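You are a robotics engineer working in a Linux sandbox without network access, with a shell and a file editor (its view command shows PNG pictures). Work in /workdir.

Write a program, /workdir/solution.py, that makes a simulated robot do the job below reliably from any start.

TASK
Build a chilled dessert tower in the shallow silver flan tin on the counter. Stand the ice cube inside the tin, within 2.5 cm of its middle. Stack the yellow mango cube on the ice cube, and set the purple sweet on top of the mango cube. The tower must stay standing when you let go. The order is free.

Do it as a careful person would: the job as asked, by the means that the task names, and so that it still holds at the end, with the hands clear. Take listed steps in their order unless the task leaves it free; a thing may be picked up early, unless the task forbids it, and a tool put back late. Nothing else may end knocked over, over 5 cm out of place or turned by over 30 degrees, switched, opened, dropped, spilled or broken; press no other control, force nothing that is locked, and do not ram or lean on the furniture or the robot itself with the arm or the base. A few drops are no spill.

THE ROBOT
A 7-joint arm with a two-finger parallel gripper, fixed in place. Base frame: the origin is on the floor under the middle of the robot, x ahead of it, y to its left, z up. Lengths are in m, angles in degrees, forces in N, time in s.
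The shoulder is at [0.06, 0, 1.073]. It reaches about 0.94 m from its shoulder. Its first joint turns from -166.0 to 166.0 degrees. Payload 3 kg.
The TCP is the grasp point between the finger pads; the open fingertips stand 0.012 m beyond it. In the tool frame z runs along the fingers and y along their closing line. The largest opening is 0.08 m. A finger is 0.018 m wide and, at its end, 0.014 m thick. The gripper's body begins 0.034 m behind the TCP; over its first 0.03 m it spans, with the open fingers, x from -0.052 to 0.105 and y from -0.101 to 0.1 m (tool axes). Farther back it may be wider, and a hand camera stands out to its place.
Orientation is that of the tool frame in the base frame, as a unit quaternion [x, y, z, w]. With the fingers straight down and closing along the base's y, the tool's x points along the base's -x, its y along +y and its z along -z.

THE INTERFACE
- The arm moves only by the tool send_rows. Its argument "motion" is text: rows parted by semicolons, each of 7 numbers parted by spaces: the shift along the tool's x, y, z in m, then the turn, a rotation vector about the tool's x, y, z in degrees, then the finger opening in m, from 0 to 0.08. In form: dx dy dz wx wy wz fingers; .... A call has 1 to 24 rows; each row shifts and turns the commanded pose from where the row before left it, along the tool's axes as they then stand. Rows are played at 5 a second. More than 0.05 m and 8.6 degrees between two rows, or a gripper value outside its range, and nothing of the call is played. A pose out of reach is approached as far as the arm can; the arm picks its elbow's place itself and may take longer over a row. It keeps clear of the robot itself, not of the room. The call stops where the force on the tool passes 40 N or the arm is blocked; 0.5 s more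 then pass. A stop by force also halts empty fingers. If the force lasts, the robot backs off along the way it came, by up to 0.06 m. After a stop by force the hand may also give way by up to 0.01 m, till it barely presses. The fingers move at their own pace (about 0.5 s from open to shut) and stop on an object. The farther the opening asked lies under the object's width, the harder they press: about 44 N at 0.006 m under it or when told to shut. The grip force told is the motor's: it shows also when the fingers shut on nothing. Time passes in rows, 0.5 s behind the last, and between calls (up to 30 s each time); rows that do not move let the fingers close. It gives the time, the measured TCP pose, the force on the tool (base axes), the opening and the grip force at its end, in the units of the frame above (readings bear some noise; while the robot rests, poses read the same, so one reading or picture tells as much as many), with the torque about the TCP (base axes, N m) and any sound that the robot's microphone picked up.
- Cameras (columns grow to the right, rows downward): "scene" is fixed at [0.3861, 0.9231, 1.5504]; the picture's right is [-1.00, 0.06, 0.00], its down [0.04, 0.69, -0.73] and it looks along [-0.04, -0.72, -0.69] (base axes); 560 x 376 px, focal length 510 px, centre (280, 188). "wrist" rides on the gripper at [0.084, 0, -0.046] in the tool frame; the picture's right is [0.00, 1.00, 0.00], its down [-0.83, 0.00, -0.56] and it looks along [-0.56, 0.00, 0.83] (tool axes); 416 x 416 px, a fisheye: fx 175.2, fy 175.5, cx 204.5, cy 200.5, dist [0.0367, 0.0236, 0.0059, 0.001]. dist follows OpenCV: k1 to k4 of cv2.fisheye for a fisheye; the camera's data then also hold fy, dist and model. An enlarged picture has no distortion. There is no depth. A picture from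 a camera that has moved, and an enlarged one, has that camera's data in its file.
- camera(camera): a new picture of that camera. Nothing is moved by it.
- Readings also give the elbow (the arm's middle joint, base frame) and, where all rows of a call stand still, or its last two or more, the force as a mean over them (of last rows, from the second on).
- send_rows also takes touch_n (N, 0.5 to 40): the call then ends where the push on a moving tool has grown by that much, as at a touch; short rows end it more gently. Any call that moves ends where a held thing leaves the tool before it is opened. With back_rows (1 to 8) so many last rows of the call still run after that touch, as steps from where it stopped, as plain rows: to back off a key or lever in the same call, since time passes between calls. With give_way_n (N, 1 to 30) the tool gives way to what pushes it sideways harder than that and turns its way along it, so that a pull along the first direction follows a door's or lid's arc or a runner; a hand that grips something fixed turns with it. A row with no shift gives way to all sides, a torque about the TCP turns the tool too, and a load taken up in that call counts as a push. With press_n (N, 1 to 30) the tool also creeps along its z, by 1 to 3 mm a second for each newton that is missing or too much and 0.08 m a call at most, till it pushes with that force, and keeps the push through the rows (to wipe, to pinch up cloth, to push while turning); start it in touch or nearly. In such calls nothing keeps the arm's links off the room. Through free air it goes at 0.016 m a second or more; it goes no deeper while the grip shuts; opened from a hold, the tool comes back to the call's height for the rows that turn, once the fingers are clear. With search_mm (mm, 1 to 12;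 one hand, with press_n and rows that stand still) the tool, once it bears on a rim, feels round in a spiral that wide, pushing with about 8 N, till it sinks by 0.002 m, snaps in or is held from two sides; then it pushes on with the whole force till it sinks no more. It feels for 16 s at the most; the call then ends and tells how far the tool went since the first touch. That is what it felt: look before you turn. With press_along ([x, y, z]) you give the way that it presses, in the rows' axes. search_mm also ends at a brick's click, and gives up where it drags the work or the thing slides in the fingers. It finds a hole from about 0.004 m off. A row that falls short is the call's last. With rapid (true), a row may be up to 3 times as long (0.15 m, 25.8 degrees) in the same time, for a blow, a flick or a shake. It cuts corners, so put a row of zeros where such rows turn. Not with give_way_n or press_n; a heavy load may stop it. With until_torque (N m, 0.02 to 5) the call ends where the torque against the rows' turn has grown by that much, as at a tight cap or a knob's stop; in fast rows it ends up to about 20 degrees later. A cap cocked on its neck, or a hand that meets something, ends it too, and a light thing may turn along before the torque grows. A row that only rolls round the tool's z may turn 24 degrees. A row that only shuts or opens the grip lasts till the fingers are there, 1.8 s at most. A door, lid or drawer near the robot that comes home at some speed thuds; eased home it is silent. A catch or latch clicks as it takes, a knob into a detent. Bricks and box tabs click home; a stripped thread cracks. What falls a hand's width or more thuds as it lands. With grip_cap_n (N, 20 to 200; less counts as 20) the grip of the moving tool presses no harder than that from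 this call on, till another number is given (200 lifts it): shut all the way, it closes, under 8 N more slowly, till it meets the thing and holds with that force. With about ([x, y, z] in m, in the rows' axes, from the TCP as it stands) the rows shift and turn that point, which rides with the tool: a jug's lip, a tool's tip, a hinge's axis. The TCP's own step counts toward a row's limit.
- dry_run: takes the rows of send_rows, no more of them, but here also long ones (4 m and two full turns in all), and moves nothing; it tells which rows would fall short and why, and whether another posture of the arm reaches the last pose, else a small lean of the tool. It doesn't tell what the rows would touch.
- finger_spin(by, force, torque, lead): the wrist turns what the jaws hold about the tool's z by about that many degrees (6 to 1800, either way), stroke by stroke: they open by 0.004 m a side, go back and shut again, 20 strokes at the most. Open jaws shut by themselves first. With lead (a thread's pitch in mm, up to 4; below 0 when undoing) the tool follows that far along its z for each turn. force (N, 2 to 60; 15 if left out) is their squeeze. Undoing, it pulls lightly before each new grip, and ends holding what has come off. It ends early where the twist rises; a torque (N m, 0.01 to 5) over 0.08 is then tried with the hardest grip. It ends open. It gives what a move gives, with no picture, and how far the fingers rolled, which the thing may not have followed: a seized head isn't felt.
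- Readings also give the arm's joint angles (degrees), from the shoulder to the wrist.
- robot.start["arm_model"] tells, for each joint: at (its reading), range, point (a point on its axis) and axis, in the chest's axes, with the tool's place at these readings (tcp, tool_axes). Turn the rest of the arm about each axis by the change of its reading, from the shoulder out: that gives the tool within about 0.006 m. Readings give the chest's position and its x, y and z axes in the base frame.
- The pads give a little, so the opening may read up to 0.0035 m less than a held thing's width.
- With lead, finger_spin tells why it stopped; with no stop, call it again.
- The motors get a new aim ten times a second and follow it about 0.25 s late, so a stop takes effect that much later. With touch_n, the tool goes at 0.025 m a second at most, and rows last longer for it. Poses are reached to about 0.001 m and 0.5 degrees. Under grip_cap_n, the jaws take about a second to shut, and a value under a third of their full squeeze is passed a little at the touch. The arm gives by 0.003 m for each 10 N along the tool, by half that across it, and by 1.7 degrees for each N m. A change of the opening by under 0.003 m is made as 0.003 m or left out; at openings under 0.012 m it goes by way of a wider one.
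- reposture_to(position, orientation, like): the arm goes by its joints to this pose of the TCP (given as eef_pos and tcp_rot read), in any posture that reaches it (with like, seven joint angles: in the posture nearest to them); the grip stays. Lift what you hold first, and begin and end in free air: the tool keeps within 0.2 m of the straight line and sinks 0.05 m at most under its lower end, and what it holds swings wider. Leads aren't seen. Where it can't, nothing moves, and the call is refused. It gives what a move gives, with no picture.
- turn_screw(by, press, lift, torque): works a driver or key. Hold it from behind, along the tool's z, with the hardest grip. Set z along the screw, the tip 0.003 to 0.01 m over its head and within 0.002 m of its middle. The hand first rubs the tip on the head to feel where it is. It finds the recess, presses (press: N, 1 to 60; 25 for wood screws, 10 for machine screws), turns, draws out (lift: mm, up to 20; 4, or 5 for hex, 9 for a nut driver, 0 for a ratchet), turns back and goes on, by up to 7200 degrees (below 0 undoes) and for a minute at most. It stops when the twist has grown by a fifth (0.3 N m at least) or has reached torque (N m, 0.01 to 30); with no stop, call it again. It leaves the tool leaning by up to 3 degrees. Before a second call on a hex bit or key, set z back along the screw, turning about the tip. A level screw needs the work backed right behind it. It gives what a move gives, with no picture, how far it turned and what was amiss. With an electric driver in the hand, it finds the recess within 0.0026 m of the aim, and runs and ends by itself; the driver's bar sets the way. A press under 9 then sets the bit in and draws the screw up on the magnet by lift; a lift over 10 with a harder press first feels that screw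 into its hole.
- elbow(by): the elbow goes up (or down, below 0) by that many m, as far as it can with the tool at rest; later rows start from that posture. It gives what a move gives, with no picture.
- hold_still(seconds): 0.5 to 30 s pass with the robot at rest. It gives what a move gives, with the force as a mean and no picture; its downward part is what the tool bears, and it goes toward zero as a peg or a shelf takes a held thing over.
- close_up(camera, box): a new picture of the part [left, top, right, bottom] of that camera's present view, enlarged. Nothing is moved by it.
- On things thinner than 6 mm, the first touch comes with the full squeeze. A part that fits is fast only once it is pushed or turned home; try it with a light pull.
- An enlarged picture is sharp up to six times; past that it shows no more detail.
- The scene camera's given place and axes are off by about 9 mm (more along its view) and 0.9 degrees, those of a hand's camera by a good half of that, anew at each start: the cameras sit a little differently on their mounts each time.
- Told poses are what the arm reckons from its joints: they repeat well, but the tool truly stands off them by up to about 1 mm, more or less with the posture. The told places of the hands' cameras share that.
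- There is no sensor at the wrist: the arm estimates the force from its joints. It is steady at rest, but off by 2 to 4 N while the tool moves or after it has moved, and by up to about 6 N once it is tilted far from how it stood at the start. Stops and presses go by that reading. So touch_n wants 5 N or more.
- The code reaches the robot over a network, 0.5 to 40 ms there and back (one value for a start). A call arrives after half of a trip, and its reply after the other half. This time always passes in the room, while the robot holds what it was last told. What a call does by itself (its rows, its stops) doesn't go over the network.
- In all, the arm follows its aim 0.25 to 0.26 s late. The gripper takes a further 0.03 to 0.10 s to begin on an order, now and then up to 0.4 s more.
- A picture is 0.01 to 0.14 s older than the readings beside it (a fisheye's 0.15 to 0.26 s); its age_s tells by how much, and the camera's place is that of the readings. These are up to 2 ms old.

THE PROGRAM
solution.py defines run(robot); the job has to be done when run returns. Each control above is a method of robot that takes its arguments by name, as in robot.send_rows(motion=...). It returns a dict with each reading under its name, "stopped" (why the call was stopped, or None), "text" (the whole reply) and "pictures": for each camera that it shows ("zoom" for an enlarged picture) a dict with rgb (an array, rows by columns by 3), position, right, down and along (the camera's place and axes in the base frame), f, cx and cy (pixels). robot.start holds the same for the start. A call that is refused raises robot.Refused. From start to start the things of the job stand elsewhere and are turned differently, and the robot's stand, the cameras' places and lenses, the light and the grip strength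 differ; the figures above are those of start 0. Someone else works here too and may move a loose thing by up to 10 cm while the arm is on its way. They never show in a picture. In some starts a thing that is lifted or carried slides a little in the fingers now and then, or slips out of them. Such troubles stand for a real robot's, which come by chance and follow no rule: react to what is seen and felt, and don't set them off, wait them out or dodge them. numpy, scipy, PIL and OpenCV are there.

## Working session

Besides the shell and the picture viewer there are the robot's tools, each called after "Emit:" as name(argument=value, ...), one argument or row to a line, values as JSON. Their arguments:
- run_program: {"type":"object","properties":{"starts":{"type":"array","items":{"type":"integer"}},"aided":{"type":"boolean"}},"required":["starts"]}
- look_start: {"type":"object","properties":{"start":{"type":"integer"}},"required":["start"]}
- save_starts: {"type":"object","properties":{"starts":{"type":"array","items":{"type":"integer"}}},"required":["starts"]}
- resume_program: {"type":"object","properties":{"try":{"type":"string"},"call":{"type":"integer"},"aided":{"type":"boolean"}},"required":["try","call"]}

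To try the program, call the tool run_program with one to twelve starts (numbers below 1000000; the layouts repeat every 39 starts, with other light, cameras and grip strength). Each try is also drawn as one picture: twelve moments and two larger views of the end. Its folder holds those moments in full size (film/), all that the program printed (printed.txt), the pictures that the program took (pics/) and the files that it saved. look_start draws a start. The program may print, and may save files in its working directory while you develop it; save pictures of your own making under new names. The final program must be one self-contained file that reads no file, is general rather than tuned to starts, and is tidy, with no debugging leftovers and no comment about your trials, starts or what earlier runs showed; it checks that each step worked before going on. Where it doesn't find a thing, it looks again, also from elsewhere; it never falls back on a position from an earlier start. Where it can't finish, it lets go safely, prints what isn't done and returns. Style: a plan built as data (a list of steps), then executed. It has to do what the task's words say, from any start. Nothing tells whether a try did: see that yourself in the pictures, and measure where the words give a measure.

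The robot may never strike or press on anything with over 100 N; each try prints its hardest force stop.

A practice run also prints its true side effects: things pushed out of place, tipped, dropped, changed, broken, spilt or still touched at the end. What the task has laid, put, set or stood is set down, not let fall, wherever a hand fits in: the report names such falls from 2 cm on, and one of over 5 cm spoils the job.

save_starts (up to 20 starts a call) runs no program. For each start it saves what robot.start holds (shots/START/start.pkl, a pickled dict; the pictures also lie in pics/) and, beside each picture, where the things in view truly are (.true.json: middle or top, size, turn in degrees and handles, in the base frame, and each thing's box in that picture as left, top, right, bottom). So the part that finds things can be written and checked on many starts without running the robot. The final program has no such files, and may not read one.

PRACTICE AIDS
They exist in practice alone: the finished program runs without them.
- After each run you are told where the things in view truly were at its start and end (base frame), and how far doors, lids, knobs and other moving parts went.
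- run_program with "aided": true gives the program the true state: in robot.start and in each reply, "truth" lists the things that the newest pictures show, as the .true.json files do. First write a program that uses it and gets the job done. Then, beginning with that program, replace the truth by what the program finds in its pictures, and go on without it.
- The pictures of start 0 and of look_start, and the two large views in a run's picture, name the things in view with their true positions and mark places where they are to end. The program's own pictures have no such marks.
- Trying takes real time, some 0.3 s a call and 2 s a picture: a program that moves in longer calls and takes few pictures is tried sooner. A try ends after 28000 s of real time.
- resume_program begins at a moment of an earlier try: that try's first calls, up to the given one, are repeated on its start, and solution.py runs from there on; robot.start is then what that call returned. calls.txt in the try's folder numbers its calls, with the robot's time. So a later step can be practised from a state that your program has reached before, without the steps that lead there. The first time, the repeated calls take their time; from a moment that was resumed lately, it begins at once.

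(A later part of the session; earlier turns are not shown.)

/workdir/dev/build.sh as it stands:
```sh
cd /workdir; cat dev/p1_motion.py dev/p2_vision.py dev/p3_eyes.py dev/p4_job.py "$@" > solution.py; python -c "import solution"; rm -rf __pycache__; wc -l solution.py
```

```bash
cd /workdir; sh dev/build.sh dev/p9_debug.py; cat dev/calls.py | head -30; cat dev/pick.py; ls runs/008_start0
```

```text
1104 solution.py
import sys,pickle,numpy as np
st,log=pickle.load(open(sys.argv[1]+'/log.pkl','rb'))
t0,t1=float(sys.argv[2]),float(sys.argv[3])
for n,tag,kw,r in log:
    if n=='send_rows' and t0<=r['t']<=t1:
        rows=np.array([[float(v) for v in x.split()] for x in kw['motion'].split(';')])
        print(r['t'],tag,len(rows),np.round(rows[:,:6].sum(0),3),r['eef_pos'],r['joint angles'],r['wrist_force'],r['gripper_width'],r['stopped'],[l for l in r['text'].split('\n') if not l.startswith(('t:','eef','tcp','wrist','grip','finger','joint','elbow','chest','stopped'))])
import sys,pickle,cv2,numpy as np,re,glob
# usage: pick.py kind regex runs...
kind,pat=sys.argv[1:3]; ims=[]
for d in sys.argv[3:]:
  st,log=pickle.load(open(d+'/log.pkl','rb'))
  for n,tag,kw,r in log:
    for c,p in r.get('pictures',{}).items():
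        if c==kind and re.search(pat,tag):
            i=p['rgb'][:,:,::-1]; k=320/max(i.shape); i=cv2.resize(i,None,fx=k,fy=k,interpolation=cv2.INTER_AREA)
            o=np.zeros((320,320,3),np.uint8); o[:i.shape[0],:i.shape[1]]=i
            cv2.putText(o,d.split('start')[-1]+' '+tag,(3,15),0,.5,(0,255,0),1); ims.append(o)
ims=ims[:25]+[ims[0]*0]*4
cv2.imwrite('dev/a.png',np.vstack([np.hstack(ims[r*5:r*5+5]) for r in range(len(ims)//5)]))
calls.txt
dbg.txt
film
film.png
log.pkl
pics
printed.txt
solution.py
```

Emit:
run_program(
  starts=[0,37,38,36,24,23,11,15],
  aided=true,
)

```text
start 0: the program ran to its end; ended at 112 s after 94 calls; force stops 0; side effects: none; picture: runs/009_start0/film.png
truly, at the start (base frame, m): ice cube middle [0.344, 0.419, 0.913], turned -112.0 degrees; llanera top [0.506, 0.498, 0.904], turned -137.0 degrees; frozen mango chunk middle [0.442, 0.332, 0.91], turned -26.0 degrees; milk sweet middle [0.589, 0.378, 0.906], turned -10.0 degrees
truly, at the end (base frame, m): ice cube middle [0.508, 0.496, 0.917], turned -136.0 degrees; llanera top [0.506, 0.498, 0.904], turned -137.0 degrees; frozen mango chunk middle [0.507, 0.496, 0.94], turned -46.0 degrees; milk sweet middle [0.506, 0.495, 0.956], turned -46.0 degrees; flan mould middle [0.506, 0.498, 0.918], turned -137.0 degrees; calamansi middle [0.53, 0.615, 0.913], turned -135.0 degrees
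Done: the tower stands in the tin.
t 111.4 calls 94

start 37: the program ran to its end; ended at 120 s after 93 calls; force stops 0; side effects: none; picture: runs/009_start37/film.png
truly, at the start (base frame, m): ice cube middle [0.019, 0.806, 0.913], turned 148.0 degrees; llanera top [-0.017, 0.899, 0.904], turned 5.0 degrees; frozen mango chunk middle [0.152, 0.719, 0.91], turned -164.0 degrees; milk sweet middle [0.111, 0.648, 0.906], turned 12.0 degrees
truly, at the end (base frame, m): ice cube middle [-0.017, 0.897, 0.917], turned 174.0 degrees; llanera top [-0.017, 0.899, 0.904], turned 5.0 degrees; frozen mango chunk middle [-0.016, 0.896, 0.94], turned 84.0 degrees; milk sweet middle [-0.017, 0.895, 0.956], turned 84.0 degrees; flan mould middle [-0.017, 0.899, 0.918], turned 5.0 degrees; calamansi middle [0.1, 0.844, 0.913], turned -90.0 degrees
Done: the tower stands in the tin.
t 120.0 calls 93

start 38: the program ran to its end; ended at 46 s after 32 calls; force stops 0; side effects: none; picture: runs/009_start38/film.png
truly, at the start (base frame, m): ice cube middle [0.128, 0.82, 0.913], turned -18.0 degrees; llanera top [0.128, 0.527, 0.904], turned 3.0 degrees; frozen mango chunk middle [0.142, 0.732, 0.91], turned 47.0 degrees; milk sweet middle [0.098, 0.777, 0.906], turned -7.0 degrees
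truly, at the end (base frame, m): ice cube middle [0.128, 0.82, 0.913], turned -18.0 degrees; llanera top [0.128, 0.527, 0.904], turned 3.0 degrees; frozen mango chunk middle [0.142, 0.732, 0.91], turned 47.0 degrees; milk sweet middle [0.098, 0.777, 0.906], turned -7.0 degrees; flan mould middle [0.128, 0.527, 0.918], turned 3.0 degrees
Trouble: a move was stopped: out of reach.
Trouble: a move was stopped: out of reach.
Trouble: a move was stopped: out of reach.
Trouble: a move was stopped: out of reach.
Trouble: a move was stopped: out of reach.
Trouble: a move was stopped: out of reach.
Trouble: a move was stopped: out of reach.
Trouble: a move was stopped: out of reach.
Not done: the ice on the tin; the mango on the ice; the sweet on the mango
t 46.5 calls 32

start 36: the program ran to its end; ended at 109 s after 93 calls; force stops 0; side effects: none; picture: runs/009_start36/film.png
truly, at the start (base frame, m): ice cube middle [0.45, 0.518, 0.913], turned -137.0 degrees; llanera top [0.572, 0.361, 0.904], turned -148.0 degrees; frozen mango chunk middle [0.53, 0.491, 0.91], turned -171.0 degrees; milk sweet middle [0.542, 0.25, 0.906], turned -20.0 degrees; flan mould middle [0.572, 0.361, 0.918], turned -148.0 degrees; calamansi middle [0.58, 0.637, 0.913], turned -135.0 degrees
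truly, at the end (base frame, m): ice cube middle [0.573, 0.361, 0.917], turned -148.0 degrees; llanera top [0.572, 0.362, 0.904], turned -148.0 degrees; frozen mango chunk middle [0.573, 0.36, 0.94], turned -148.0 degrees; milk sweet middle [0.573, 0.361, 0.956], turned -57.0 degrees; flan mould middle [0.572, 0.362, 0.918], turned -148.0 degrees; calamansi middle [0.58, 0.637, 0.913], turned -135.0 degrees
truly, parts that move: middle hob right knob turns from 0 (shut) to 160 (open) degrees: 0 at the start, 0 to 0 on the way, 0 at the end
Done: the tower stands in the tin.
t 108.3 calls 93

start 24: the program ran to its end; ended at 122 s after 95 calls; force stops 0; side effects: none; picture: runs/009_start24/film.png
truly, at the start (base frame, m): ice cube middle [0.43, 0.532, 0.913], turned -88.0 degrees; llanera top [0.569, 0.665, 0.904], turned -52.0 degrees; frozen mango chunk middle [0.758, 0.499, 0.91], turned -14.0 degrees; milk sweet middle [0.467, 0.344, 0.906], turned 125.0 degrees
truly, at the end (base frame, m): ice cube middle [0.569, 0.667, 0.917], turned 37.0 degrees; llanera top [0.569, 0.666, 0.904], turned -52.0 degrees; frozen mango chunk middle [0.569, 0.667, 0.94], turned 37.0 degrees; milk sweet middle [0.568, 0.667, 0.956], turned -143.0 degrees; flan mould middle [0.569, 0.666, 0.918], turned -52.0 degrees; calamansi middle [0.781, 0.569, 0.913], turned -135.0 degrees; middle hob right knob middle [0.19, 0.828, 0.917], turned to 0.0 degrees (shut 0.0, open 160.0)
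truly, parts that move: middle hob right knob turns from 0 (shut) to 160 (open) degrees: 0 at the start, 0 to 0 on the way, 0 at the end
Done: the tower stands in the tin.
t 121.2 calls 95

start 23: the program ran to its end; ended at 112 s after 94 calls; force stops 0; side effects: none; picture: runs/009_start23/film.png
truly, at the start (base frame, m): ice cube middle [0.303, 0.51, 0.913], turned 17.0 degrees; llanera top [0.349, 0.341, 0.904], turned -95.0 degrees; frozen mango chunk middle [0.559, 0.184, 0.91], turned -6.0 degrees; milk sweet middle [0.445, 0.399, 0.906], turned 157.0 degrees; flan mould middle [0.349, 0.341, 0.918], turned -95.0 degrees
truly, at the end (base frame, m): ice cube middle [0.351, 0.345, 0.917], turned 93.0 degrees; llanera top [0.349, 0.341, 0.904], turned -95.0 degrees; frozen mango chunk middle [0.351, 0.347, 0.94], turned 3.0 degrees; milk sweet middle [0.351, 0.347, 0.956], turned -177.0 degrees; flan mould middle [0.349, 0.341, 0.918], turned -95.0 degrees; calamansi middle [0.686, 0.545, 0.913], turned -135.0 degrees
truly, parts that move: middle hob right knob turns from 0 (shut) to 160 (open) degrees: 0 at the start, 0 to 0 on the way, 0 at the end; far hob left knob turns from 0 (shut) to 160 (open) degrees: 0 at the start, 0 to 0 on the way, 0 at the end
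Done: the tower stands in the tin.
t 111.8 calls 94

start 11: the program ran to its end; ended at 113 s after 91 calls; force stops 0; side effects: none; picture: runs/009_start11/film.png
truly, at the start (base frame, m): ice cube middle [0.218, 0.659, 0.913], turned -24.0 degrees; llanera top [0.019, 0.657, 0.904], turned 0.0 degrees; frozen mango chunk middle [0.119, 0.656, 0.91], turned 38.0 degrees; milk sweet middle [0.06, 0.519, 0.906], turned -65.0 degrees
truly, at the end (base frame, m): ice cube middle [0.018, 0.656, 0.917], turned -89.0 degrees; llanera top [0.019, 0.657, 0.904], turned 0.0 degrees; frozen mango chunk middle [0.017, 0.656, 0.94], turned 1.0 degrees; milk sweet middle [0.017, 0.654, 0.956], turned -89.0 degrees; flan mould middle [0.019, 0.657, 0.918], turned 0.0 degrees; calamansi middle [0.168, 0.81, 0.913], turned -90.0 degrees
truly, parts that move: middle hob right knob turns from 0 (shut) to 160 (open) degrees: 0 at the start, 0 to 0 on the way, 0 at the end
Done: the tower stands in the tin.
t 112.3 calls 91

start 15: the program ran to its end; ended at 114 s after 93 calls; force stops 0; side effects: none; picture: runs/009_start15/film.png
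truly, at the start (base frame, m): ice cube middle [0.124, 0.514, 0.913], turned 73.0 degrees; llanera top [0.022, 0.62, 0.904], turned 64.0 degrees; frozen mango chunk middle [0.208, 0.829, 0.91], turned -7.0 degrees; milk sweet middle [0.279, 0.595, 0.906], turned -36.0 degrees; flan mould middle [0.022, 0.62, 0.918], turned 64.0 degrees; calamansi middle [0.098, 0.76, 0.913], turned -90.0 degrees
truly, at the end (base frame, m): ice cube middle [0.021, 0.62, 0.917], turned 65.0 degrees; frozen mango chunk middle [0.023, 0.622, 0.94], turned -116.0 degrees; milk sweet middle [0.023, 0.624, 0.956], turned -26.0 degrees; flan mould middle [0.022, 0.62, 0.918], turned 64.0 degrees; calamansi middle [0.098, 0.76, 0.913], turned -90.0 degrees
truly, parts that move: far hob left knob turns from 0 (shut) to 160 (open) degrees: 0 at the start, 0 to 0 on the way, 0 at the end
Done: the tower stands in the tin.
t 113.4 calls 93
```

```bash
cd /workdir; head -30 runs/009_start38/dbg.txt; python dev/calls.py runs/009_start38 0 15; grep -h "rej\|FAILED\|stop" runs/009_start*/dbg.txt | grep -v "out of reach" | head -40
```

```text
   0.0 #0 survey 
   0.0 #1   hints {'ice': [0.1, 0.83], 'mango': [0.12, 0.74], 'sweet': [0.07, 0.78]}
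   6.0 #2 withdraw 
   7.8 #4 survey 
   7.8 #5   hints {'ice': [0.1, 0.83], 'mango': [0.12, 0.74], 'sweet': [0.07, 0.78]}
  11.6 #6 withdraw 
  13.5 #8 survey 
  13.5 #9   hints {'tin': [0.11, 0.53], 'ice': [0.1, 0.83], 'mango': [0.12, 0.74], 'sweet': [0.07, 0.78]}
  17.3 #10 withdraw 
  19.1 #12 survey 
  19.1 #13   hints {'tin': [0.11, 0.53], 'ice': [0.1, 0.83], 'mango': [0.12, 0.74], 'sweet': [0.07, 0.78]}
  22.5 #14 withdraw 
  24.3 #16 survey 
  24.3 #17   hints {'tin': [0.11, 0.53], 'ice': [0.1, 0.83], 'mango': [0.12, 0.74], 'sweet': [0.07, 0.78]}
  27.8 #18 withdraw 
  29.6 #20 survey 
  29.6 #21   hints {'tin': [0.11, 0.53], 'ice': [0.1, 0.83], 'mango': [0.12, 0.74], 'sweet': [0.07, 0.78]}
  33.2 #22 withdraw 
  35.0 #24 survey 
  35.0 #25   hints {'ice': [0.1, 0.83], 'mango': [0.12, 0.74], 'sweet': [0.07, 0.78]}
  39.0 #26 withdraw 
  40.9 #28 survey 
  40.9 #29   hints {'tin': [0.11, 0.53], 'ice': [0.1, 0.83], 'mango': [0.12, 0.74], 'sweet': [0.07, 0.78]}
  44.6 #30 withdraw 
6.0 survey  24 [-0.29   0.369  0.102  0.122 -0.115 -7.482] [-0.0823, 0.5131, 1.1869] [-7.3, -74.1, 59.3, 101.8, 65.9, 115.0, 58.3] [-0.1, -1.6, -0.3] 0.08 None ["out of reach, approached as far as the arm can: row 9 (row 9: the arm would meet the robot's body; short by 0.018 m and 0.0 degrees)"]
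6.9 withdraw  2 [ 0.     0.     0.     0.112  0.    -0.   ] [-0.0824, 0.513, 1.1869] [-7.3, -74.1, 59.2, 101.9, 65.9, 115.0, 58.3] [-0.2, -1.7, -0.2] 0.08 None []
7.8 withdraw  2 [0. 0. 0. 0. 0. 0.] [-0.0824, 0.513, 1.187] [-7.3, -74.1, 59.2, 101.9, 65.9, 115.0, 58.3] [-0.1, -1.7, -0.2] 0.08 None ['mean force: [-0.15, -1.75, -0.23]']
11.6 survey  17 [-0.195  0.228  0.067  0.107  0.117 -4.733] [-0.0823, 0.513, 1.1869] [-7.3, -74.1, 59.2, 101.9, 65.9, 115.0, 58.3] [-0.2, -1.9, -0.3] 0.08 None ["out of reach, approached as far as the arm can: row 2 (row 2: the arm would meet the robot's body; short by 0.023 m and 0.0 degrees)"]
12.6 withdraw  2 [ 0.     0.     0.     0.112  0.    -0.   ] [-0.0824, 0.513, 1.1869] [-7.3, -74.1, 59.2, 101.9, 65.9, 115.0, 58.3] [-0.1, -1.8, -0.2] 0.08 None []
13.5 withdraw  2 [0. 0. 0. 0. 0. 0.] [-0.0823, 0.513, 1.1869] [-7.3, -74.1, 59.2, 101.9, 65.9, 115.0, 58.3] [-0.2, -1.7, -0.2] 0.08 None ['mean force: [-0.15, -1.78, -0.21]']
  47.1 #38    stop: stopped in row 19: the force on the tool changed by as much as was asked; the commanded pose now lies on the row's line, as far along as the tool got
  74.2 #60    stop: stopped in row 17: the force on the tool changed by as much as was asked; the commanded pose now lies on the row's line, as far along as the tool got
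 102.6 #84    stop: stopped in row 18: the force on the tool changed by as much as was asked; the commanded pose now lies on the row's line, as far along as the tool got
  49.9 #38    stop: stopped in row 18: the force on the tool changed by as much as was asked; the commanded pose now lies on the row's line, as far along as the tool got
  76.3 #60    stop: stopped in row 20: the force on the tool changed by as much as was asked; the commanded pose now lies on the row's line, as far along as the tool got
 102.7 #80    stop: stopped in row 18: the force on the tool changed by as much as was asked; the commanded pose now lies on the row's line, as far along as the tool got
  45.5 #39    stop: stopped in row 15: the force on the tool changed by as much as was asked; the commanded pose now lies on the row's line, as far along as the tool got
  75.8 #61    stop: stopped in row 19: the force on the tool changed by as much as was asked; the commanded pose now lies on the row's line, as far along as the tool got
 103.6 #83    stop: stopped in row 17: the force on the tool changed by as much as was asked; the commanded pose now lies on the row's line, as far along as the tool got
  44.5 #38    stop: stopped in row 18: the force on the tool changed by as much as was asked; the commanded pose now lies on the row's line, as far along as the tool got
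  72.8 #61    stop: stopped in row 17: the force on the tool changed by as much as was asked; the commanded pose now lies on the row's line, as far along as the tool got
 101.9 #83    stop: stopped in row 18: the force on the tool changed by as much as was asked; the commanded pose now lies on the row's line, as far along as the tool got
  55.0 #41    stop: stopped in row 17: the force on the tool changed by as much as was asked; the commanded pose now lies on the row's line, as far along as the tool got
  83.7 #63    stop: stopped in row 21: the force on the tool changed by as much as was asked; the commanded pose now lies on the row's line, as far along as the tool got
 112.5 #85    stop: stopped in row 20: the force on the tool changed by as much as was asked; the commanded pose now lies on the row's line, as far along as the tool got
  45.8 #40    stop: stopped in row 17: the force on the tool changed by as much as was asked; the commanded pose now lies on the row's line, as far along as the tool got
  69.5 #60    stop: stopped in row 17: the force on the tool changed by as much as was asked; the commanded pose now lies on the row's line, as far along as the tool got
  98.8 #82    stop: stopped in row 20: the force on the tool changed by as much as was asked; the commanded pose now lies on the row's line, as far along as the tool got
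  44.2 #38    stop: stopped in row 20: the force on the tool changed by as much as was asked; the commanded pose now lies on the row's line, as far along as the tool got
  83.8 #62    stop: stopped in row 19: the force on the tool changed by as much as was asked; the commanded pose now lies on the row's line, as far along as the tool got
 110.1 #82    stop: stopped in row 19: the force on the tool changed by as much as was asked; the commanded pose now lies on the row's line, as far along as the tool got
```

```bash
cd /workdir; python - <<'E'
import pickle,numpy as np
for s in range(39):
    st=pickle.load(open(f'shots/{s}/start.pkl','rb'))
    print(s,st['eef_pos'],st['tcp_rot'],st['joint angles'])
st,log=pickle.load(open('runs/009_start38/log.pkl','rb'))
print(log[1][2]['motion'].replace(';','\n'))
print(log[1][3]['text'])
E
```

```text
0 [0.1247, 0.4299, 1.1998] [0.0, 1.0, 0.0, 0.0] [75.2, -22.8, 5.2, 123.3, 2.1, 79.5, 79.6]
1 [0.2011, 0.4095, 1.1359] [0.0, 1.0, 0.0, 0.0] [70.5, -22.4, 0.4, 132.4, 0.2, 70.0, 70.9]
2 [0.5031, 0.2339, 1.1486] [0.0, 1.0, 0.001, 0.0] [26.3, -10.7, 1.4, 119.1, 0.3, 71.5, 27.6]
3 [0.0914, 0.5517, 1.1451] [0.0, 1.0, 0.0, 0.0] [82.6, -1.6, 4.1, 109.4, 0.1, 72.2, 86.7]
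4 [0.139, 0.3914, 1.161] [0.002, 1.0, 0.0, 0.0] [75.6, -28.9, 2.5, 134.1, 1.3, 74.8, 77.6]
5 [0.3473, 0.1586, 1.1493] [0.0, 1.0, 0.0, 0.0] [24.0, -42.6, 3.8, 145.4, 2.7, 77.2, 26.2]
6 [0.2819, 0.3949, 1.1319] [0.0, 1.0, 0.0, 0.0] [67.9, -18.8, -6.5, 129.6, -2.3, 69.1, 62.5]
7 [0.3811, 0.3411, 1.1243] [-0.001, 1.0, 0.0, 0.0] [45.0, -15.8, 1.6, 127.9, 0.5, 67.9, 46.3]
8 [0.3154, 0.395, 1.2199] [0.0, 1.0, 0.0, 0.0] [54.9, -16.3, 1.9, 114.4, 0.5, 81.9, 56.7]
9 [0.3153, 0.4627, 1.1202] [0.0, 1.0, 0.0, 0.0] [59.4, -5.2, 1.6, 117.3, 0.1, 67.9, 61.1]
10 [0.4259, 0.0207, 1.1281] [0.0, 1.0, -0.001, 0.0] [1.6, -34.7, 1.4, 143.3, 0.7, 71.3, 2.6]
11 [0.4325, 0.3399, 1.1845] [0.0, 1.0, 0.0, 0.0] [41.7, -10.5, 0.6, 113.6, 0.1, 76.8, 42.3]
12 [0.3685, 0.4017, 1.1225] [-0.001, 1.0, -0.001, 0.0] [52.3, -9.0, 0.2, 121.2, 0.0, 67.9, 52.4]
13 [0.3787, 0.1001, 1.1416] [-0.001, 1.0, -0.001, -0.001] [18.2, -41.2, -0.6, 145.7, -0.4, 75.6, 17.8]
14 [0.3637, 0.1855, 1.1485] [0.0, 1.0, 0.0, 0.0] [27.7, -37.1, 3.0, 142.0, 1.9, 75.1, 29.5]
15 [0.2725, 0.4884, 1.127] [-0.001, 1.0, 0.0, 0.001] [66.3, -4.7, 0.2, 115.7, -0.1, 69.0, 66.4]
16 [0.4377, 0.0207, 1.1974] [0.0, 1.0, 0.0, 0.0] [0.4, -32.8, 2.1, 131.9, 1.2, 80.9, 2.0]
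17 [0.292, 0.4528, 1.143] [0.0, 1.0, 0.0, 0.0] [62.0, -9.2, 0.8, 118.3, 0.2, 70.9, 62.8]
18 [0.391, 0.3622, 1.2024] [0.0, 1.0, 0.0, 0.0] [45.7, -12.8, 1.7, 113.4, 0.4, 79.4, 47.3]
19 [0.1375, 0.4974, 1.1575] [0.0, 1.0, 0.0, 0.0] [77.6, -10.4, 3.3, 117.5, 0.6, 72.9, 80.7]
20 [0.4121, -0.0052, 1.1374] [0.0, 1.0, 0.0, 0.0] [-0.6, -37.6, -0.2, 144.0, -0.1, 73.6, -0.8]
21 [-0.2041, 0.3565, 1.1227] [0.0, 1.0, 0.001, 0.0] [75.0, -29.5, 44.6, 131.5, 21.4, 71.6, 108.7]
22 [0.1923, 0.5011, 1.1937] [0.001, 1.0, 0.0, 0.0] [74.7, -8.1, 0.5, 109.7, 0.1, 78.4, 75.3]
23 [0.3429, 0.3582, 1.1682] [-0.001, 1.0, 0.0, 0.0] [50.1, -18.8, 1.4, 124.3, 0.5, 74.5, 51.3]
24 [0.4899, -0.0138, 1.1595] [0.0, 1.0, 0.0, 0.001] [0.0, -23.4, -1.6, 129.7, -0.7, 73.6, -1.3]
25 [0.444, 0.1587, 1.2212] [0.001, 1.0, 0.0, 0.0] [18.7, -25.9, 2.9, 122.9, 1.3, 83.0, 21.3]
26 [0.3017, 0.3798, 1.1147] [0.0, 1.0, 0.0, 0.0] [62.2, -18.7, -4.3, 132.1, -1.5, 66.5, 58.8]
27 [0.3697, 0.3478, 1.2143] [0.0, 1.0, 0.001, -0.001] [46.0, -17.2, 1.9, 116.1, 0.7, 81.0, 47.8]
28 [0.3841, 0.3461, 1.2028] [0.0, 1.0, 0.0, 0.0] [46.1, -15.8, 0.7, 116.4, 0.2, 79.4, 46.7]
29 [-0.0057, 0.4947, 1.2184] [-0.001, 1.0, 0.0, -0.001] [29.7, -23.4, 56.2, 108.8, 19.4, 85.0, 81.7]
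30 [0.3458, 0.2675, 1.1469] [0.001, 1.0, 0.0, 0.0] [40.7, -30.3, 2.1, 137.3, 1.1, 73.0, 42.2]
31 [0.3269, 0.4394, 1.2197] [0.0, 1.0, 0.001, 0.0] [58.4, -8.6, 0.3, 106.5, 0.0, 82.0, 58.7]
32 [-0.0721, 0.4576, 1.2033] [0.0, 1.0, 0.0, 0.0] [65.1, -19.4, 35.0, 115.7, 11.1, 80.5, 96.8]
33 [0.2513, 0.396, 1.2193] [-0.001, 1.0, 0.0, -0.002] [61.8, -21.6, 2.0, 119.5, 0.9, 82.2, 63.4]
34 [0.3459, 0.1914, 1.1871] [-0.002, 1.0, -0.002, 0.001] [27.3, -39.4, 5.0, 137.8, 3.0, 81.5, 30.4]
35 [0.3537, 0.2164, 1.1326] [-0.001, 1.0, 0.0, -0.001] [35.9, -35.1, 0.3, 143.0, 0.3, 72.1, 36.1]
36 [0.3886, 0.2972, 1.1313] [-0.001, 1.0, 0.0, 0.0] [40.6, -20.4, 1.3, 131.3, 0.5, 69.2, 41.6]
37 [-0.01, 0.3741, 1.1265] [0.0, 1.0, 0.0, 0.0] [67.6, -36.4, 27.7, 141.0, 16.8, 73.0, 85.4]
38 [-0.1749, 0.3711, 1.2219] [0.0, 1.0, 0.001, -0.001] [37.2, -54.7, 53.3, 115.7, 41.9, 100.8, 84.6]
0.00000 0.00000 0.00000 0.11459 -0.00000 0.00023 0.08000
-0.01283 0.01956 0.00483 0.00070 -0.00546 -0.35632 0.08000
-0.01295 0.01948 0.00483 0.00066 -0.00546 -0.35632 0.08000
-0.01307 0.01940 0.00483 0.00063 -0.00546 -0.35632 0.08000
-0.01319 0.01932 0.00483 0.00059 -0.00546 -0.35632 0.08000
-0.01331 0.01924 0.00483 0.00056 -0.00546 -0.35632 0.08000
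-0.01343 0.01915 0.00483 0.00053 -0.00546 -0.35632 0.08000
-0.01355 0.01907 0.00483 0.00049 -0.00546 -0.35632 0.08000
-0.01367 0.01898 0.00483 0.00046 -0.00546 -0.35632 0.08000
-0.01379 0.01890 0.00484 0.00042 -0.00546 -0.35632 0.08000
-0.01390 0.01881 0.00484 0.00039 -0.00546 -0.35632 0.08000
-0.01402 0.01873 0.00484 0.00036 -0.00546 -0.35632 0.08000
-0.01413 0.01864 0.00484 0.00032 -0.00546 -0.35632 0.08000
-0.01425 0.01855 0.00484 0.00029 -0.00546 -0.35632 0.08000
-0.01436 0.01846 0.00484 0.00025 -0.00546 -0.35632 0.08000
-0.01448 0.01837 0.00484 0.00022 -0.00546 -0.35632 0.08000
-0.01459 0.01828 0.00484 0.00019 -0.00546 -0.35632 0.08000
-0.01470 0.01819 0.00485 0.00015 -0.00546 -0.35632 0.08000
-0.01482 0.01810 0.00485 0.00012 -0.00546 -0.35632 0.08000
-0.01493 0.01801 0.00485 0.00008 -0.00546 -0.35632 0.08000
-0.01409 0.01147 0.00485 0.00005 -0.00546 -0.35632 0.08000
-0.01201 -0.00005 0.00485 0.00002 -0.00546 -0.35632 0.08000
0.00000 0.00000 0.00000 0.00000 0.00000 0.00000 0.08000
0.00000 0.00000 0.00000 0.00000 0.00000 0.00000 0.08000
t: 6.0
eef_pos: [-0.0823, 0.5131, 1.1869]
tcp_rot: [-0.024, 1.0, 0.001, 0.001]
wrist_force: [-0.1, -1.6, -0.3]
wrist_torque: [0.28, 0.06, 0.1]
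gripper_width: 0.08
finger_force: 0.0
joint angles: [-7.3, -74.1, 59.3, 101.8, 65.9, 115.0, 58.3]
elbow: [-0.2209, 0.108, 1.2002]
out of reach, approached as far as the arm can: row 9 (row 9: the arm would meet the robot's body; short by 0.018 m and 0.0 degrees)
joints allow a turn about the tool's z of: [0.0, 0.0]
chest position: [-0.0002, -0.0, 1.0729]
chest axes: [[1.0, -0.0001, 0.0], [0.0001, 1.0, 0.0], [0.0, 0.0, 1.0]]
```

View /workdir/runs/009_start38/film.png

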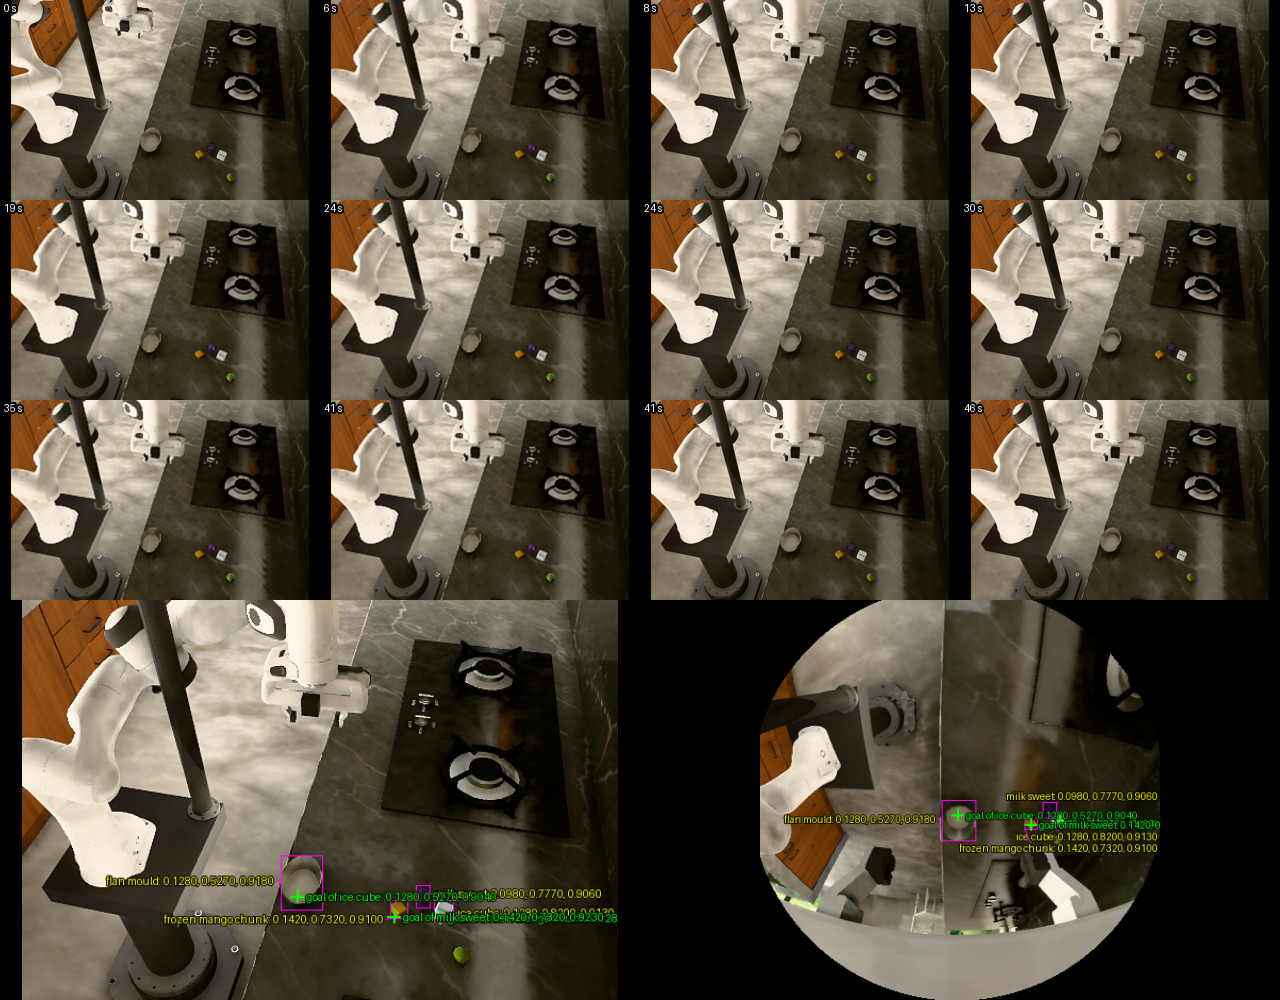

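```bash
cd /workdir; python - <<'E'
import pickle,numpy as np,glob
for d in ['009_start37','009_start11','009_start15','007_start60','009_start24']:
    try: st,log=pickle.load(open(f'runs/{d}/log.pkl','rb'))
    except Exception as e: print(d,e); continue
    print(d, st['joint angles'],st['elbow'])
    last=None
    for n,tag,kw,r in log:
        if n=='send_rows':
            j=np.array(r['joint angles'])
            if last is None or np.abs(j-last).max()>25:
                print('  ',r['t'],tag,np.round(r['eef_pos'],2),j,np.round(r['elbow'],2)); last=j
print(st['arm_model'])
E
```

```text
009_start37 [67.6, -36.4, 27.7, 141.0, 16.8, 73.0, 85.4] [-0.025, -0.105, 1.3709]
   7.2 survey  [0.06 0.76 1.12] [ 79.2  51.5  28.4  35.9 -21.9  95.8  85.9] [0.08 0.3  1.21]
   15.0 survey  [0.07 0.75 1.14] [ 76.4  50.8  34.7  35.8 -26.7  98.1   6.7] [0.08 0.29 1.22]
   20.1 survey  [0.07 0.77 1.09] [ 75.2  56.2  40.4  35.8 -32.7  94.5 -81.8] [0.08 0.3  1.2 ]
   25.1 approach ice tin [0.02 0.8  1.  ] [  68.4   45.9   38.7   78.7  -67.9   48.8 -105.7] [0.11 0.27 1.25]
   34.5 bring tin [-0.02  0.85  0.98] [  68.4   58.6   44.2   67.1  -65.1   38.8 -137. ] [0.12 0.3  1.19]
   37.3 set_down  [-0.02  0.9   0.98] [  78.1   70.8   44.7   41.9  -60.7   45.7 -149. ] [0.07 0.32 1.12]
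   55.5 approach mango ice [0.08 0.66 1.  ] [ 81.9  61.5  27.2  33.8 -29.8 123.2 -10.5] [0.07 0.32 1.16]
   59.1 approach mango ice [0.15 0.72 0.99] [56.4 58.7 37.6 50.3  1.3 93.1 66.5] [0.19 0.28 1.18]
   71.4 bring ice [0.06 0.72 0.97] [ 90.5  65.3  23.8  33.8 -47.5 109.4 -46.9] [0.02 0.32 1.14]
   75.5 bring ice [-0.02  0.85  0.97] [  69.7   58.7   42.    67.2  -64.6   38.  -135.7] [0.11 0.3  1.19]
   87.1 set_down  [-0.02  0.9   1.02] [  79.    67.9   43.7   40.7  -57.3   48.8 -150.5] [0.06 0.32 1.14]
   92.1 approach sweet mango [0.11 0.65 0.99] [ 66.9  23.9  29.9 105.4 -56.3  62.6 -66.3] [0.1  0.19 1.33]
   102.7 bring mango [-0.02  0.85  0.98] [  69.5   56.7   41.5   68.3  -62.8   37.7 -135.8] [0.11 0.3  1.2 ]
   113.5 set_down  [-0.02  0.89  1.03] [  79.2   66.3   43.1   40.8  -55.7   49.7 -150.8] [0.06 0.32 1.15]
009_start11 [41.7, -10.5, 0.6, 113.6, 0.1, 76.8, 42.3] [0.077, 0.0159, 1.399]
   12.9 survey  [0.13 0.57 1.12] [ 57.9   4.1  26.2 106.5  -2.   70.   81.3] [0.08 0.1  1.38]
   21.5 survey  [0.12 0.67 1.14] [ 58.7  24.3  33.6  79.2 -13.2  80.8   7.6] [0.12 0.19 1.33]
   26.4 survey  [0.12 0.66 1.09] [ 50.   26.4  43.5  87.5 -18.5  73.4 -79.2] [0.14 0.18 1.33]
   41.8 bring tin [0.02 0.7  0.97] [ 72.3  35.9  26.8  86.  -17.2  62.5  12.7] [0.1  0.24 1.29]
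   58.2 approach mango ice [0.12 0.66 0.99] [67.7 24.8 19.7 98.8 -9.4 57.8 52.1] [0.11 0.2  1.33]
   68.8 bring ice [0.06 0.66 0.96] [ 76.6  25.5  15.2 100.5  -8.   55.1  93.8] [0.09 0.21 1.32]
   85.6 approach sweet mango [0.06 0.52 0.98] [ 61.9   1.7  28.2 130.6  -0.9  48.2 -24.9] [0.06 0.09 1.39]
   95.5 bring mango [0.02 0.7  0.98] [ 76.1  33.5  22.   87.3 -13.7  61.6  10.5] [0.09 0.24 1.29]
009_start15 [66.3, -4.7, 0.2, 115.7, -0.1, 69.0, 66.4] [0.0819, 0.0523, 1.3949]
   7.5 survey  [0.15 0.68 1.12] [75.6 25.2  9.  76.8 -3.7 78.4 81.9] [0.1  0.2  1.32]
   16.3 survey  [0.15 0.67 1.14] [67.1 24.2 20.3 76.6 -8.3 80.7  4.6] [0.11 0.2  1.33]
   21.4 survey  [0.15 0.67 1.09] [ 58.5  25.9  30.1  83.7 -13.2  74.  -82.4] [0.13 0.19 1.33]
   25.5 approach ice tin [0.13 0.51 0.99] [ 50.6   0.8  32.2 130.6  -0.6  48.5 -80.5] [0.07 0.09 1.39]
   36.9 bring tin [-0.02  0.64  0.97] [ 68.7  25.3  31.7 103.4 -15.7  55.6 -48.5] [0.09 0.2  1.33]
   55.0 approach mango ice [0.21 0.83 0.99] [  65.4   65.1   38.3   39.1  -36.3   69.  -173.7] [0.14 0.31 1.15]
   67.1 bring ice [-0.02  0.64  0.97] [ 77.5  29.4  26.7  94.8 -25.2  69.3 -41.7] [0.07 0.22 1.31]
   84.6 approach sweet mango [0.28 0.6  0.98] [ 49.5  21.6  22.5 104.4  -9.8  56.  -68.3] [0.16 0.16 1.34]
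007_start60 [90.1, -25.5, 14.8, 126.1, 6.4, 78.6, 102.2] [0.0391, -0.064, 1.3931]
   3.8 scene tin [0.1  0.65 1.12] [78.6 17.7  9.1 87.8 -2.9 74.7 88. ] [0.08 0.17 1.35]
   7.5 survey tin [0.16 0.58 1.14] [ 66.7   5.7  14.1 101.3  -1.3  73.    1. ] [0.08 0.11 1.38]
   11.4 survey tin [0.24 0.64 1.08] [ 61.8  21.4  14.8  88.8  -5.5  70.7 -92.8] [0.13 0.18 1.34]
   22.8 lift ice [0.12 0.78 1.  ] [ 78.5  55.8  15.8  43.4 -13.   82.2 -88.7] [0.1  0.3  1.19]
   36.6 done ice [0.22 0.54 0.98] [ 55.2   8.8  18.4 121.5  -3.6  50.  -93.3] [0.11 0.12 1.37]
   46.2 lift mango [0.12 0.78 0.99] [ 77.2  55.6  18.2  45.7 -15.   80.3 -87.8] [0.1  0.3  1.19]
   58.3 done mango [0.22 0.65 0.98] [  55.3   27.7   24.1   95.9  -12.9   58.8 -114. ] [0.15 0.2  1.32]
   66.9 lift sweet [0.12 0.78 1.01] [ 77.5  56.6  19.   42.1 -16.1  82.9 -87.4] [0.1  0.3  1.18]
009_start24 [0.0, -23.4, -1.6, 129.7, -0.7, 73.6, -1.3] [0.0099, -0.0018, 1.396]
   12.7 survey  [0.58 0.44 1.12] [22.3 24.9 22.8 79.  -9.5 77.8 85.3] [0.24 0.11 1.33]
   21.8 survey  [0.6  0.51 1.14] [ 28.8  45.3  30.7  45.2 -21.4  93.5   6.8] [0.28 0.17 1.24]
   27.8 survey  [0.6  0.5  1.09] [ 18.8  45.9  43.9  57.5 -30.   86.6 -77.9] [0.3  0.14 1.25]
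   32.2 approach ice tin [0.43 0.53 0.99] [ 26.   34.4  40.4  88.  -28.6  79.3 -19.4] [0.24 0.15 1.3 ]
   45.0 bring tin [0.53 0.64 0.97] [  22.8   56.3   51.5   68.8  -51.4   62.4 -143.1] [0.3  0.17 1.21]
   58.3 set_down  [0.57 0.67 1.  ] [  36.1   65.8   47.    40.2  -48.8   72.5 -151. ] [0.28 0.23 1.15]
   63.1 approach mango ice [0.76 0.5  0.99] [  29.1   65.1   29.4   38.4  -54.9   67.6 -111.5] [0.32 0.19 1.14]
   74.0 bring ice [0.53 0.64 0.97] [  20.6   49.4   45.6   83.1  -64.    41.4 -127.1] [0.3  0.15 1.24]
   92.1 approach sweet mango [0.47 0.34 0.99] [  0.7   6.5  43.9 125.7 -22.8  54.4 -66.9] [0.15 0.06 1.38]
   104.0 bring mango [0.53 0.64 0.98] [  24.7   54.6   48.3   68.2  -48.3   62.1 -142.7] [0.3  0.18 1.21]
   108.0 set_down  [0.57 0.67 0.98] [  35.9   66.    45.4   42.   -47.7   70.6 -151.6] [0.28 0.23 1.15]
{'at': [-0.01, -23.38, -1.63, 129.74, -0.65, 73.57, -1.34], 'range': [[-164.0, 164.0], [-99.0, 99.0], [-164.0, 164.0], [6.0, 174.0], [-164.0, 164.0], [-33.0, 179.0], [-209.0, 119.0]], 'point': [[0.06, 0.0, 0.0], [0.06, 0.0, 0.0], [-0.0654, 0.0, 0.2901], [0.0103, -0.0023, 0.3228], [0.4019, -0.0123, 0.2937], [0.4019, -0.0123, 0.2937], [0.49, -0.0143, 0.1867]], 'axis': [[0.0, 0.0, 1.0], [0.0001, 1.0, 0.0], [-0.3968, 0.0001, 0.9179], [0.0262, 0.9996, 0.0113], [0.9592, -0.022, -0.2819], [0.023, 0.9997, 0.0004], [0.0009, 0.0004, -1.0]], 'slides': [False, False, False, False, False, False, False], 'tcp': [0.49, -0.0142, 0.0867], 'tool_axes': [[-1.0, -0.0004, -0.0009], [-0.0004, 1.0, 0.0004], [0.0009, 0.0004, -1.0]]}
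```

```bash
cd /workdir; python - <<'E'
import pickle,numpy as np,cv2
ims=[]
for s in (38,21,29,32,37,0,3,22):
    st=pickle.load(open(f'shots/{s}/start.pkl','rb'))
    print(s,st['eef_pos'],st['elbow'],st['joint angles'],np.round(st['pictures']['scene']['position'],2))
    a=st['pictures']['scene']['rgb'][:,:,::-1]; a=cv2.resize(a,None,fx=.8,fy=.8); b=cv2.resize(st['pictures']['wrist']['rgb'][:,:,::-1],(a.shape[0],)*2)
    i=np.hstack([a,b]).copy(); cv2.putText(i,str(s),(3,20),0,.7,(0,255,0),2); ims.append(i)
cv2.imwrite('dev/a.png',np.vstack([np.hstack(ims[r*2:r*2+2]) for r in range(4)]))
E
```

```text
38 [-0.1749, 0.3711, 1.2219] [-0.1629, -0.086, 1.2962] [37.2, -54.7, 53.3, 115.7, 41.9, 100.8, 84.6] [0.74 0.72 1.89]
21 [-0.2041, 0.3565, 1.1227] [-0.023, -0.0858, 1.377] [75.0, -29.5, 44.6, 131.5, 21.4, 71.6, 108.7] [0.44 0.37 1.66]
29 [-0.0057, 0.4947, 1.2184] [-0.0461, 0.0179, 1.3813] [29.7, -23.4, 56.2, 108.8, 19.4, 85.0, 81.7] [0.6  0.31 1.6 ]
32 [-0.0721, 0.4576, 1.2033] [-0.0, -0.0171, 1.394] [65.1, -19.4, 35.0, 115.7, 11.1, 80.5, 96.8] [0.56 0.06 1.52]
37 [-0.01, 0.3741, 1.1265] [-0.025, -0.105, 1.3709] [67.6, -36.4, 27.7, 141.0, 16.8, 73.0, 85.4] [0.7  0.84 1.45]
0 [0.1247, 0.4299, 1.1998] [0.0412, -0.043, 1.3959] [75.2, -22.8, 5.2, 123.3, 2.1, 79.5, 79.6] [0.39 0.92 1.55]
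3 [0.0914, 0.5517, 1.1451] [0.064, 0.0739, 1.391] [82.6, -1.6, 4.1, 109.4, 0.1, 72.2, 86.7] [0.81 0.56 1.7 ]
22 [0.1923, 0.5011, 1.1937] [0.069, 0.0359, 1.3969] [74.7, -8.1, 0.5, 109.7, 0.1, 78.4, 75.3] [0.8  0.05 1.67]
```

View /workdir/dev/a.png

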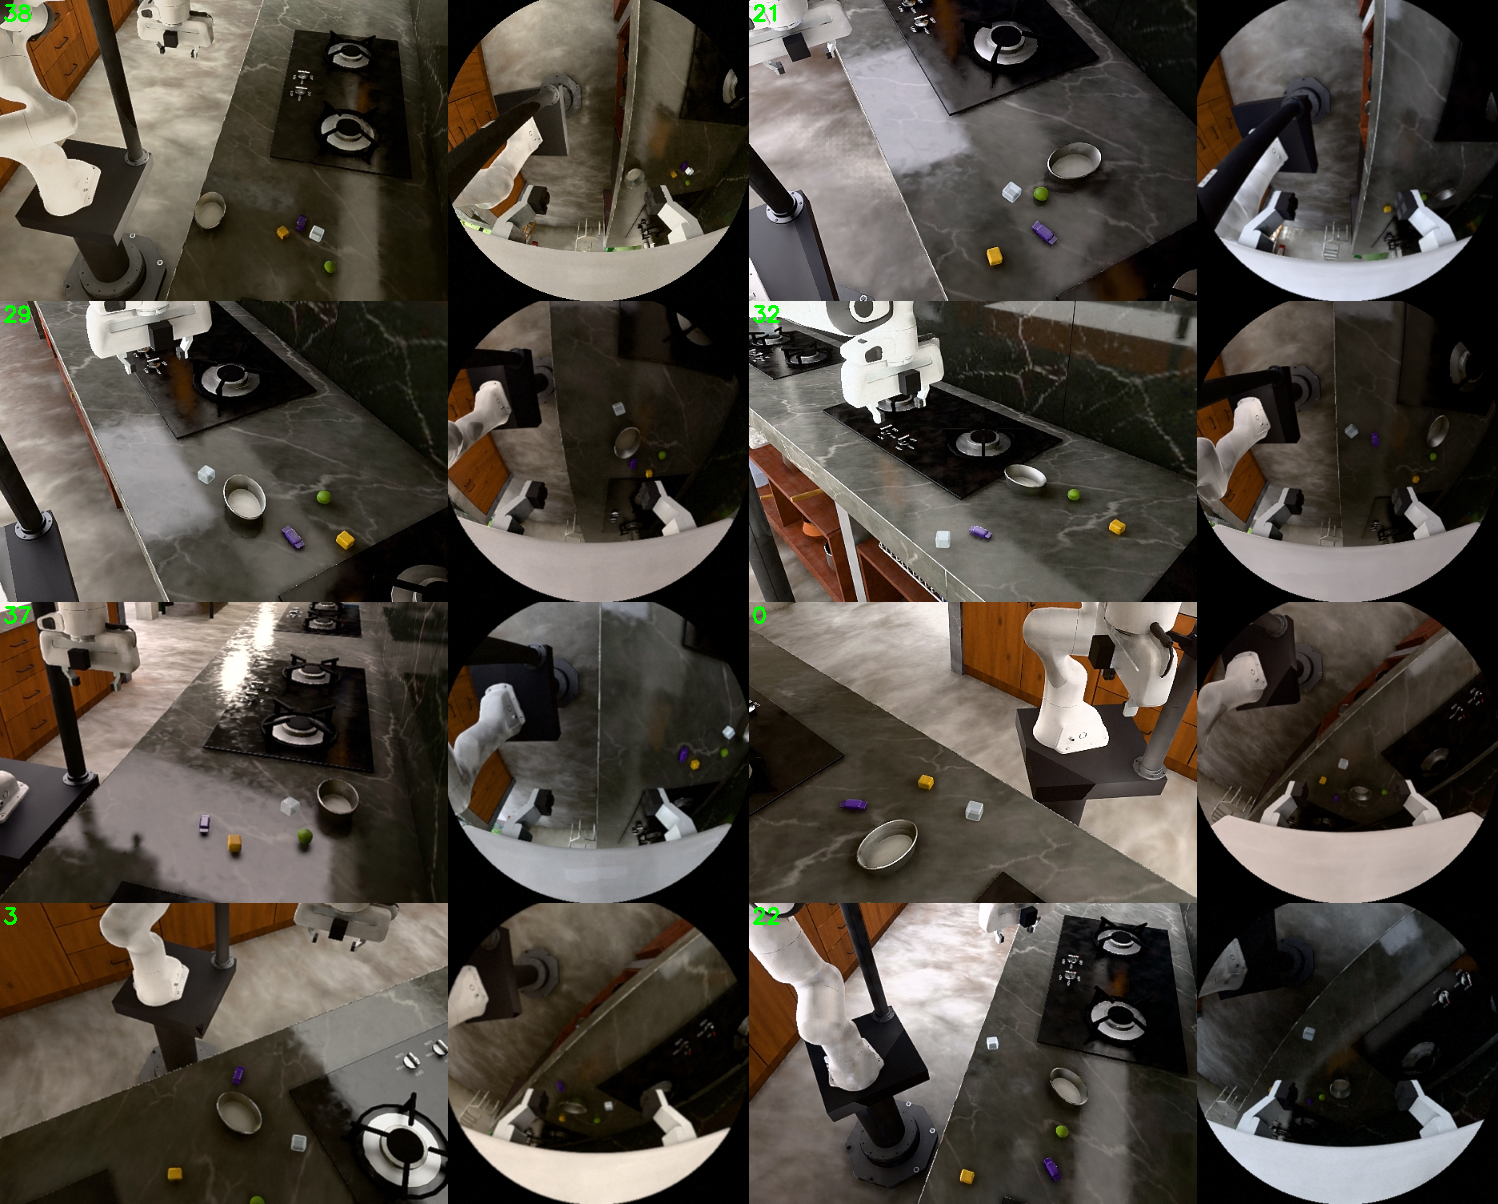

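```bash
cd /workdir; python - <<'E'
import pickle,numpy as np,cv2
for s,px in ((38,(171,196)),(37,(97,220)),(0,(501,212)),(21,(47,262)),(22,((884-749)/.8,(1014-903)/.8)),(29,(33/.8,(525-301)/.8)),(3,(224/.8,(965-903)/.8))):
    st=pickle.load(open(f'shots/{s}/start.pkl','rb')); p=st['pictures']['scene']
    ray=np.array(p['along'])+np.array(p['right'])*(px[0]-p['cx'])/p['f']+np.array(p['down'])*(px[1]-p['cy'])/p['f']
    e=np.array(p['position']); print(s,np.round(e+ray*(0.75-e[2])/ray[2],3))
for s in (38,77,116,155,21,60,99):
    try: st=pickle.load(open(f'shots/{s}/start.pkl','rb')); print(s,st['eef_pos'],st['elbow'],st['joint angles'])
    except: pass
E
ls runs/009_start38/film | head -20
```

```text
38 [-0.185  0.172  0.75 ]
37 [-0.168  0.152  0.75 ]
0 [-0.14   0.184  0.75 ]
21 [-0.127  0.147  0.75 ]
22 [-0.146  0.174  0.75 ]
29 [-0.167  0.174  0.75 ]
3 [-0.129  0.191  0.75 ]
38 [-0.1749, 0.3711, 1.2219] [-0.1629, -0.086, 1.2962] [37.2, -54.7, 53.3, 115.7, 41.9, 100.8, 84.6]
21 [-0.2041, 0.3565, 1.1227] [-0.023, -0.0858, 1.377] [75.0, -29.5, 44.6, 131.5, 21.4, 71.6, 108.7]
00_0s.png
01_6s.png
02_8s.png
03_13s.png
04_19s.png
05_24s.png
06_24s.png
07_30s.png
08_35s.png
09_41s.png
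10_41s.png
11_46s.png
```

Emit:
save_starts(
  starts=[77,116,155,194,233,99,138,177,68,107,71,110,76,115,154,193],
)

```text
shots/77: start.pkl, pics/000_scene.true.json, pics/000_wrist.true.json
shots/116: start.pkl, pics/000_scene.true.json, pics/000_wrist.true.json
shots/155: start.pkl, pics/000_scene.true.json, pics/000_wrist.true.json
shots/194: start.pkl, pics/000_scene.true.json, pics/000_wrist.true.json
shots/233: start.pkl, pics/000_scene.true.json, pics/000_wrist.true.json
shots/99: start.pkl, pics/000_scene.true.json, pics/000_wrist.true.json
shots/138: start.pkl, pics/000_scene.true.json, pics/000_wrist.true.json
shots/177: start.pkl, pics/000_scene.true.json, pics/000_wrist.true.json
shots/68: start.pkl, pics/000_scene.true.json, pics/000_wrist.true.json
shots/107: start.pkl, pics/000_scene.true.json, pics/000_wrist.true.json
shots/71: start.pkl, pics/000_scene.true.json, pics/000_wrist.true.json
shots/110: start.pkl, pics/000_scene.true.json, pics/000_wrist.true.json
shots/76: start.pkl, pics/000_scene.true.json, pics/000_wrist.true.json
shots/115: start.pkl, pics/000_scene.true.json, pics/000_wrist.true.json
shots/154: start.pkl, pics/000_scene.true.json, pics/000_wrist.true.json
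shots/193: start.pkl, pics/000_scene.true.json, pics/000_wrist.true.json
```

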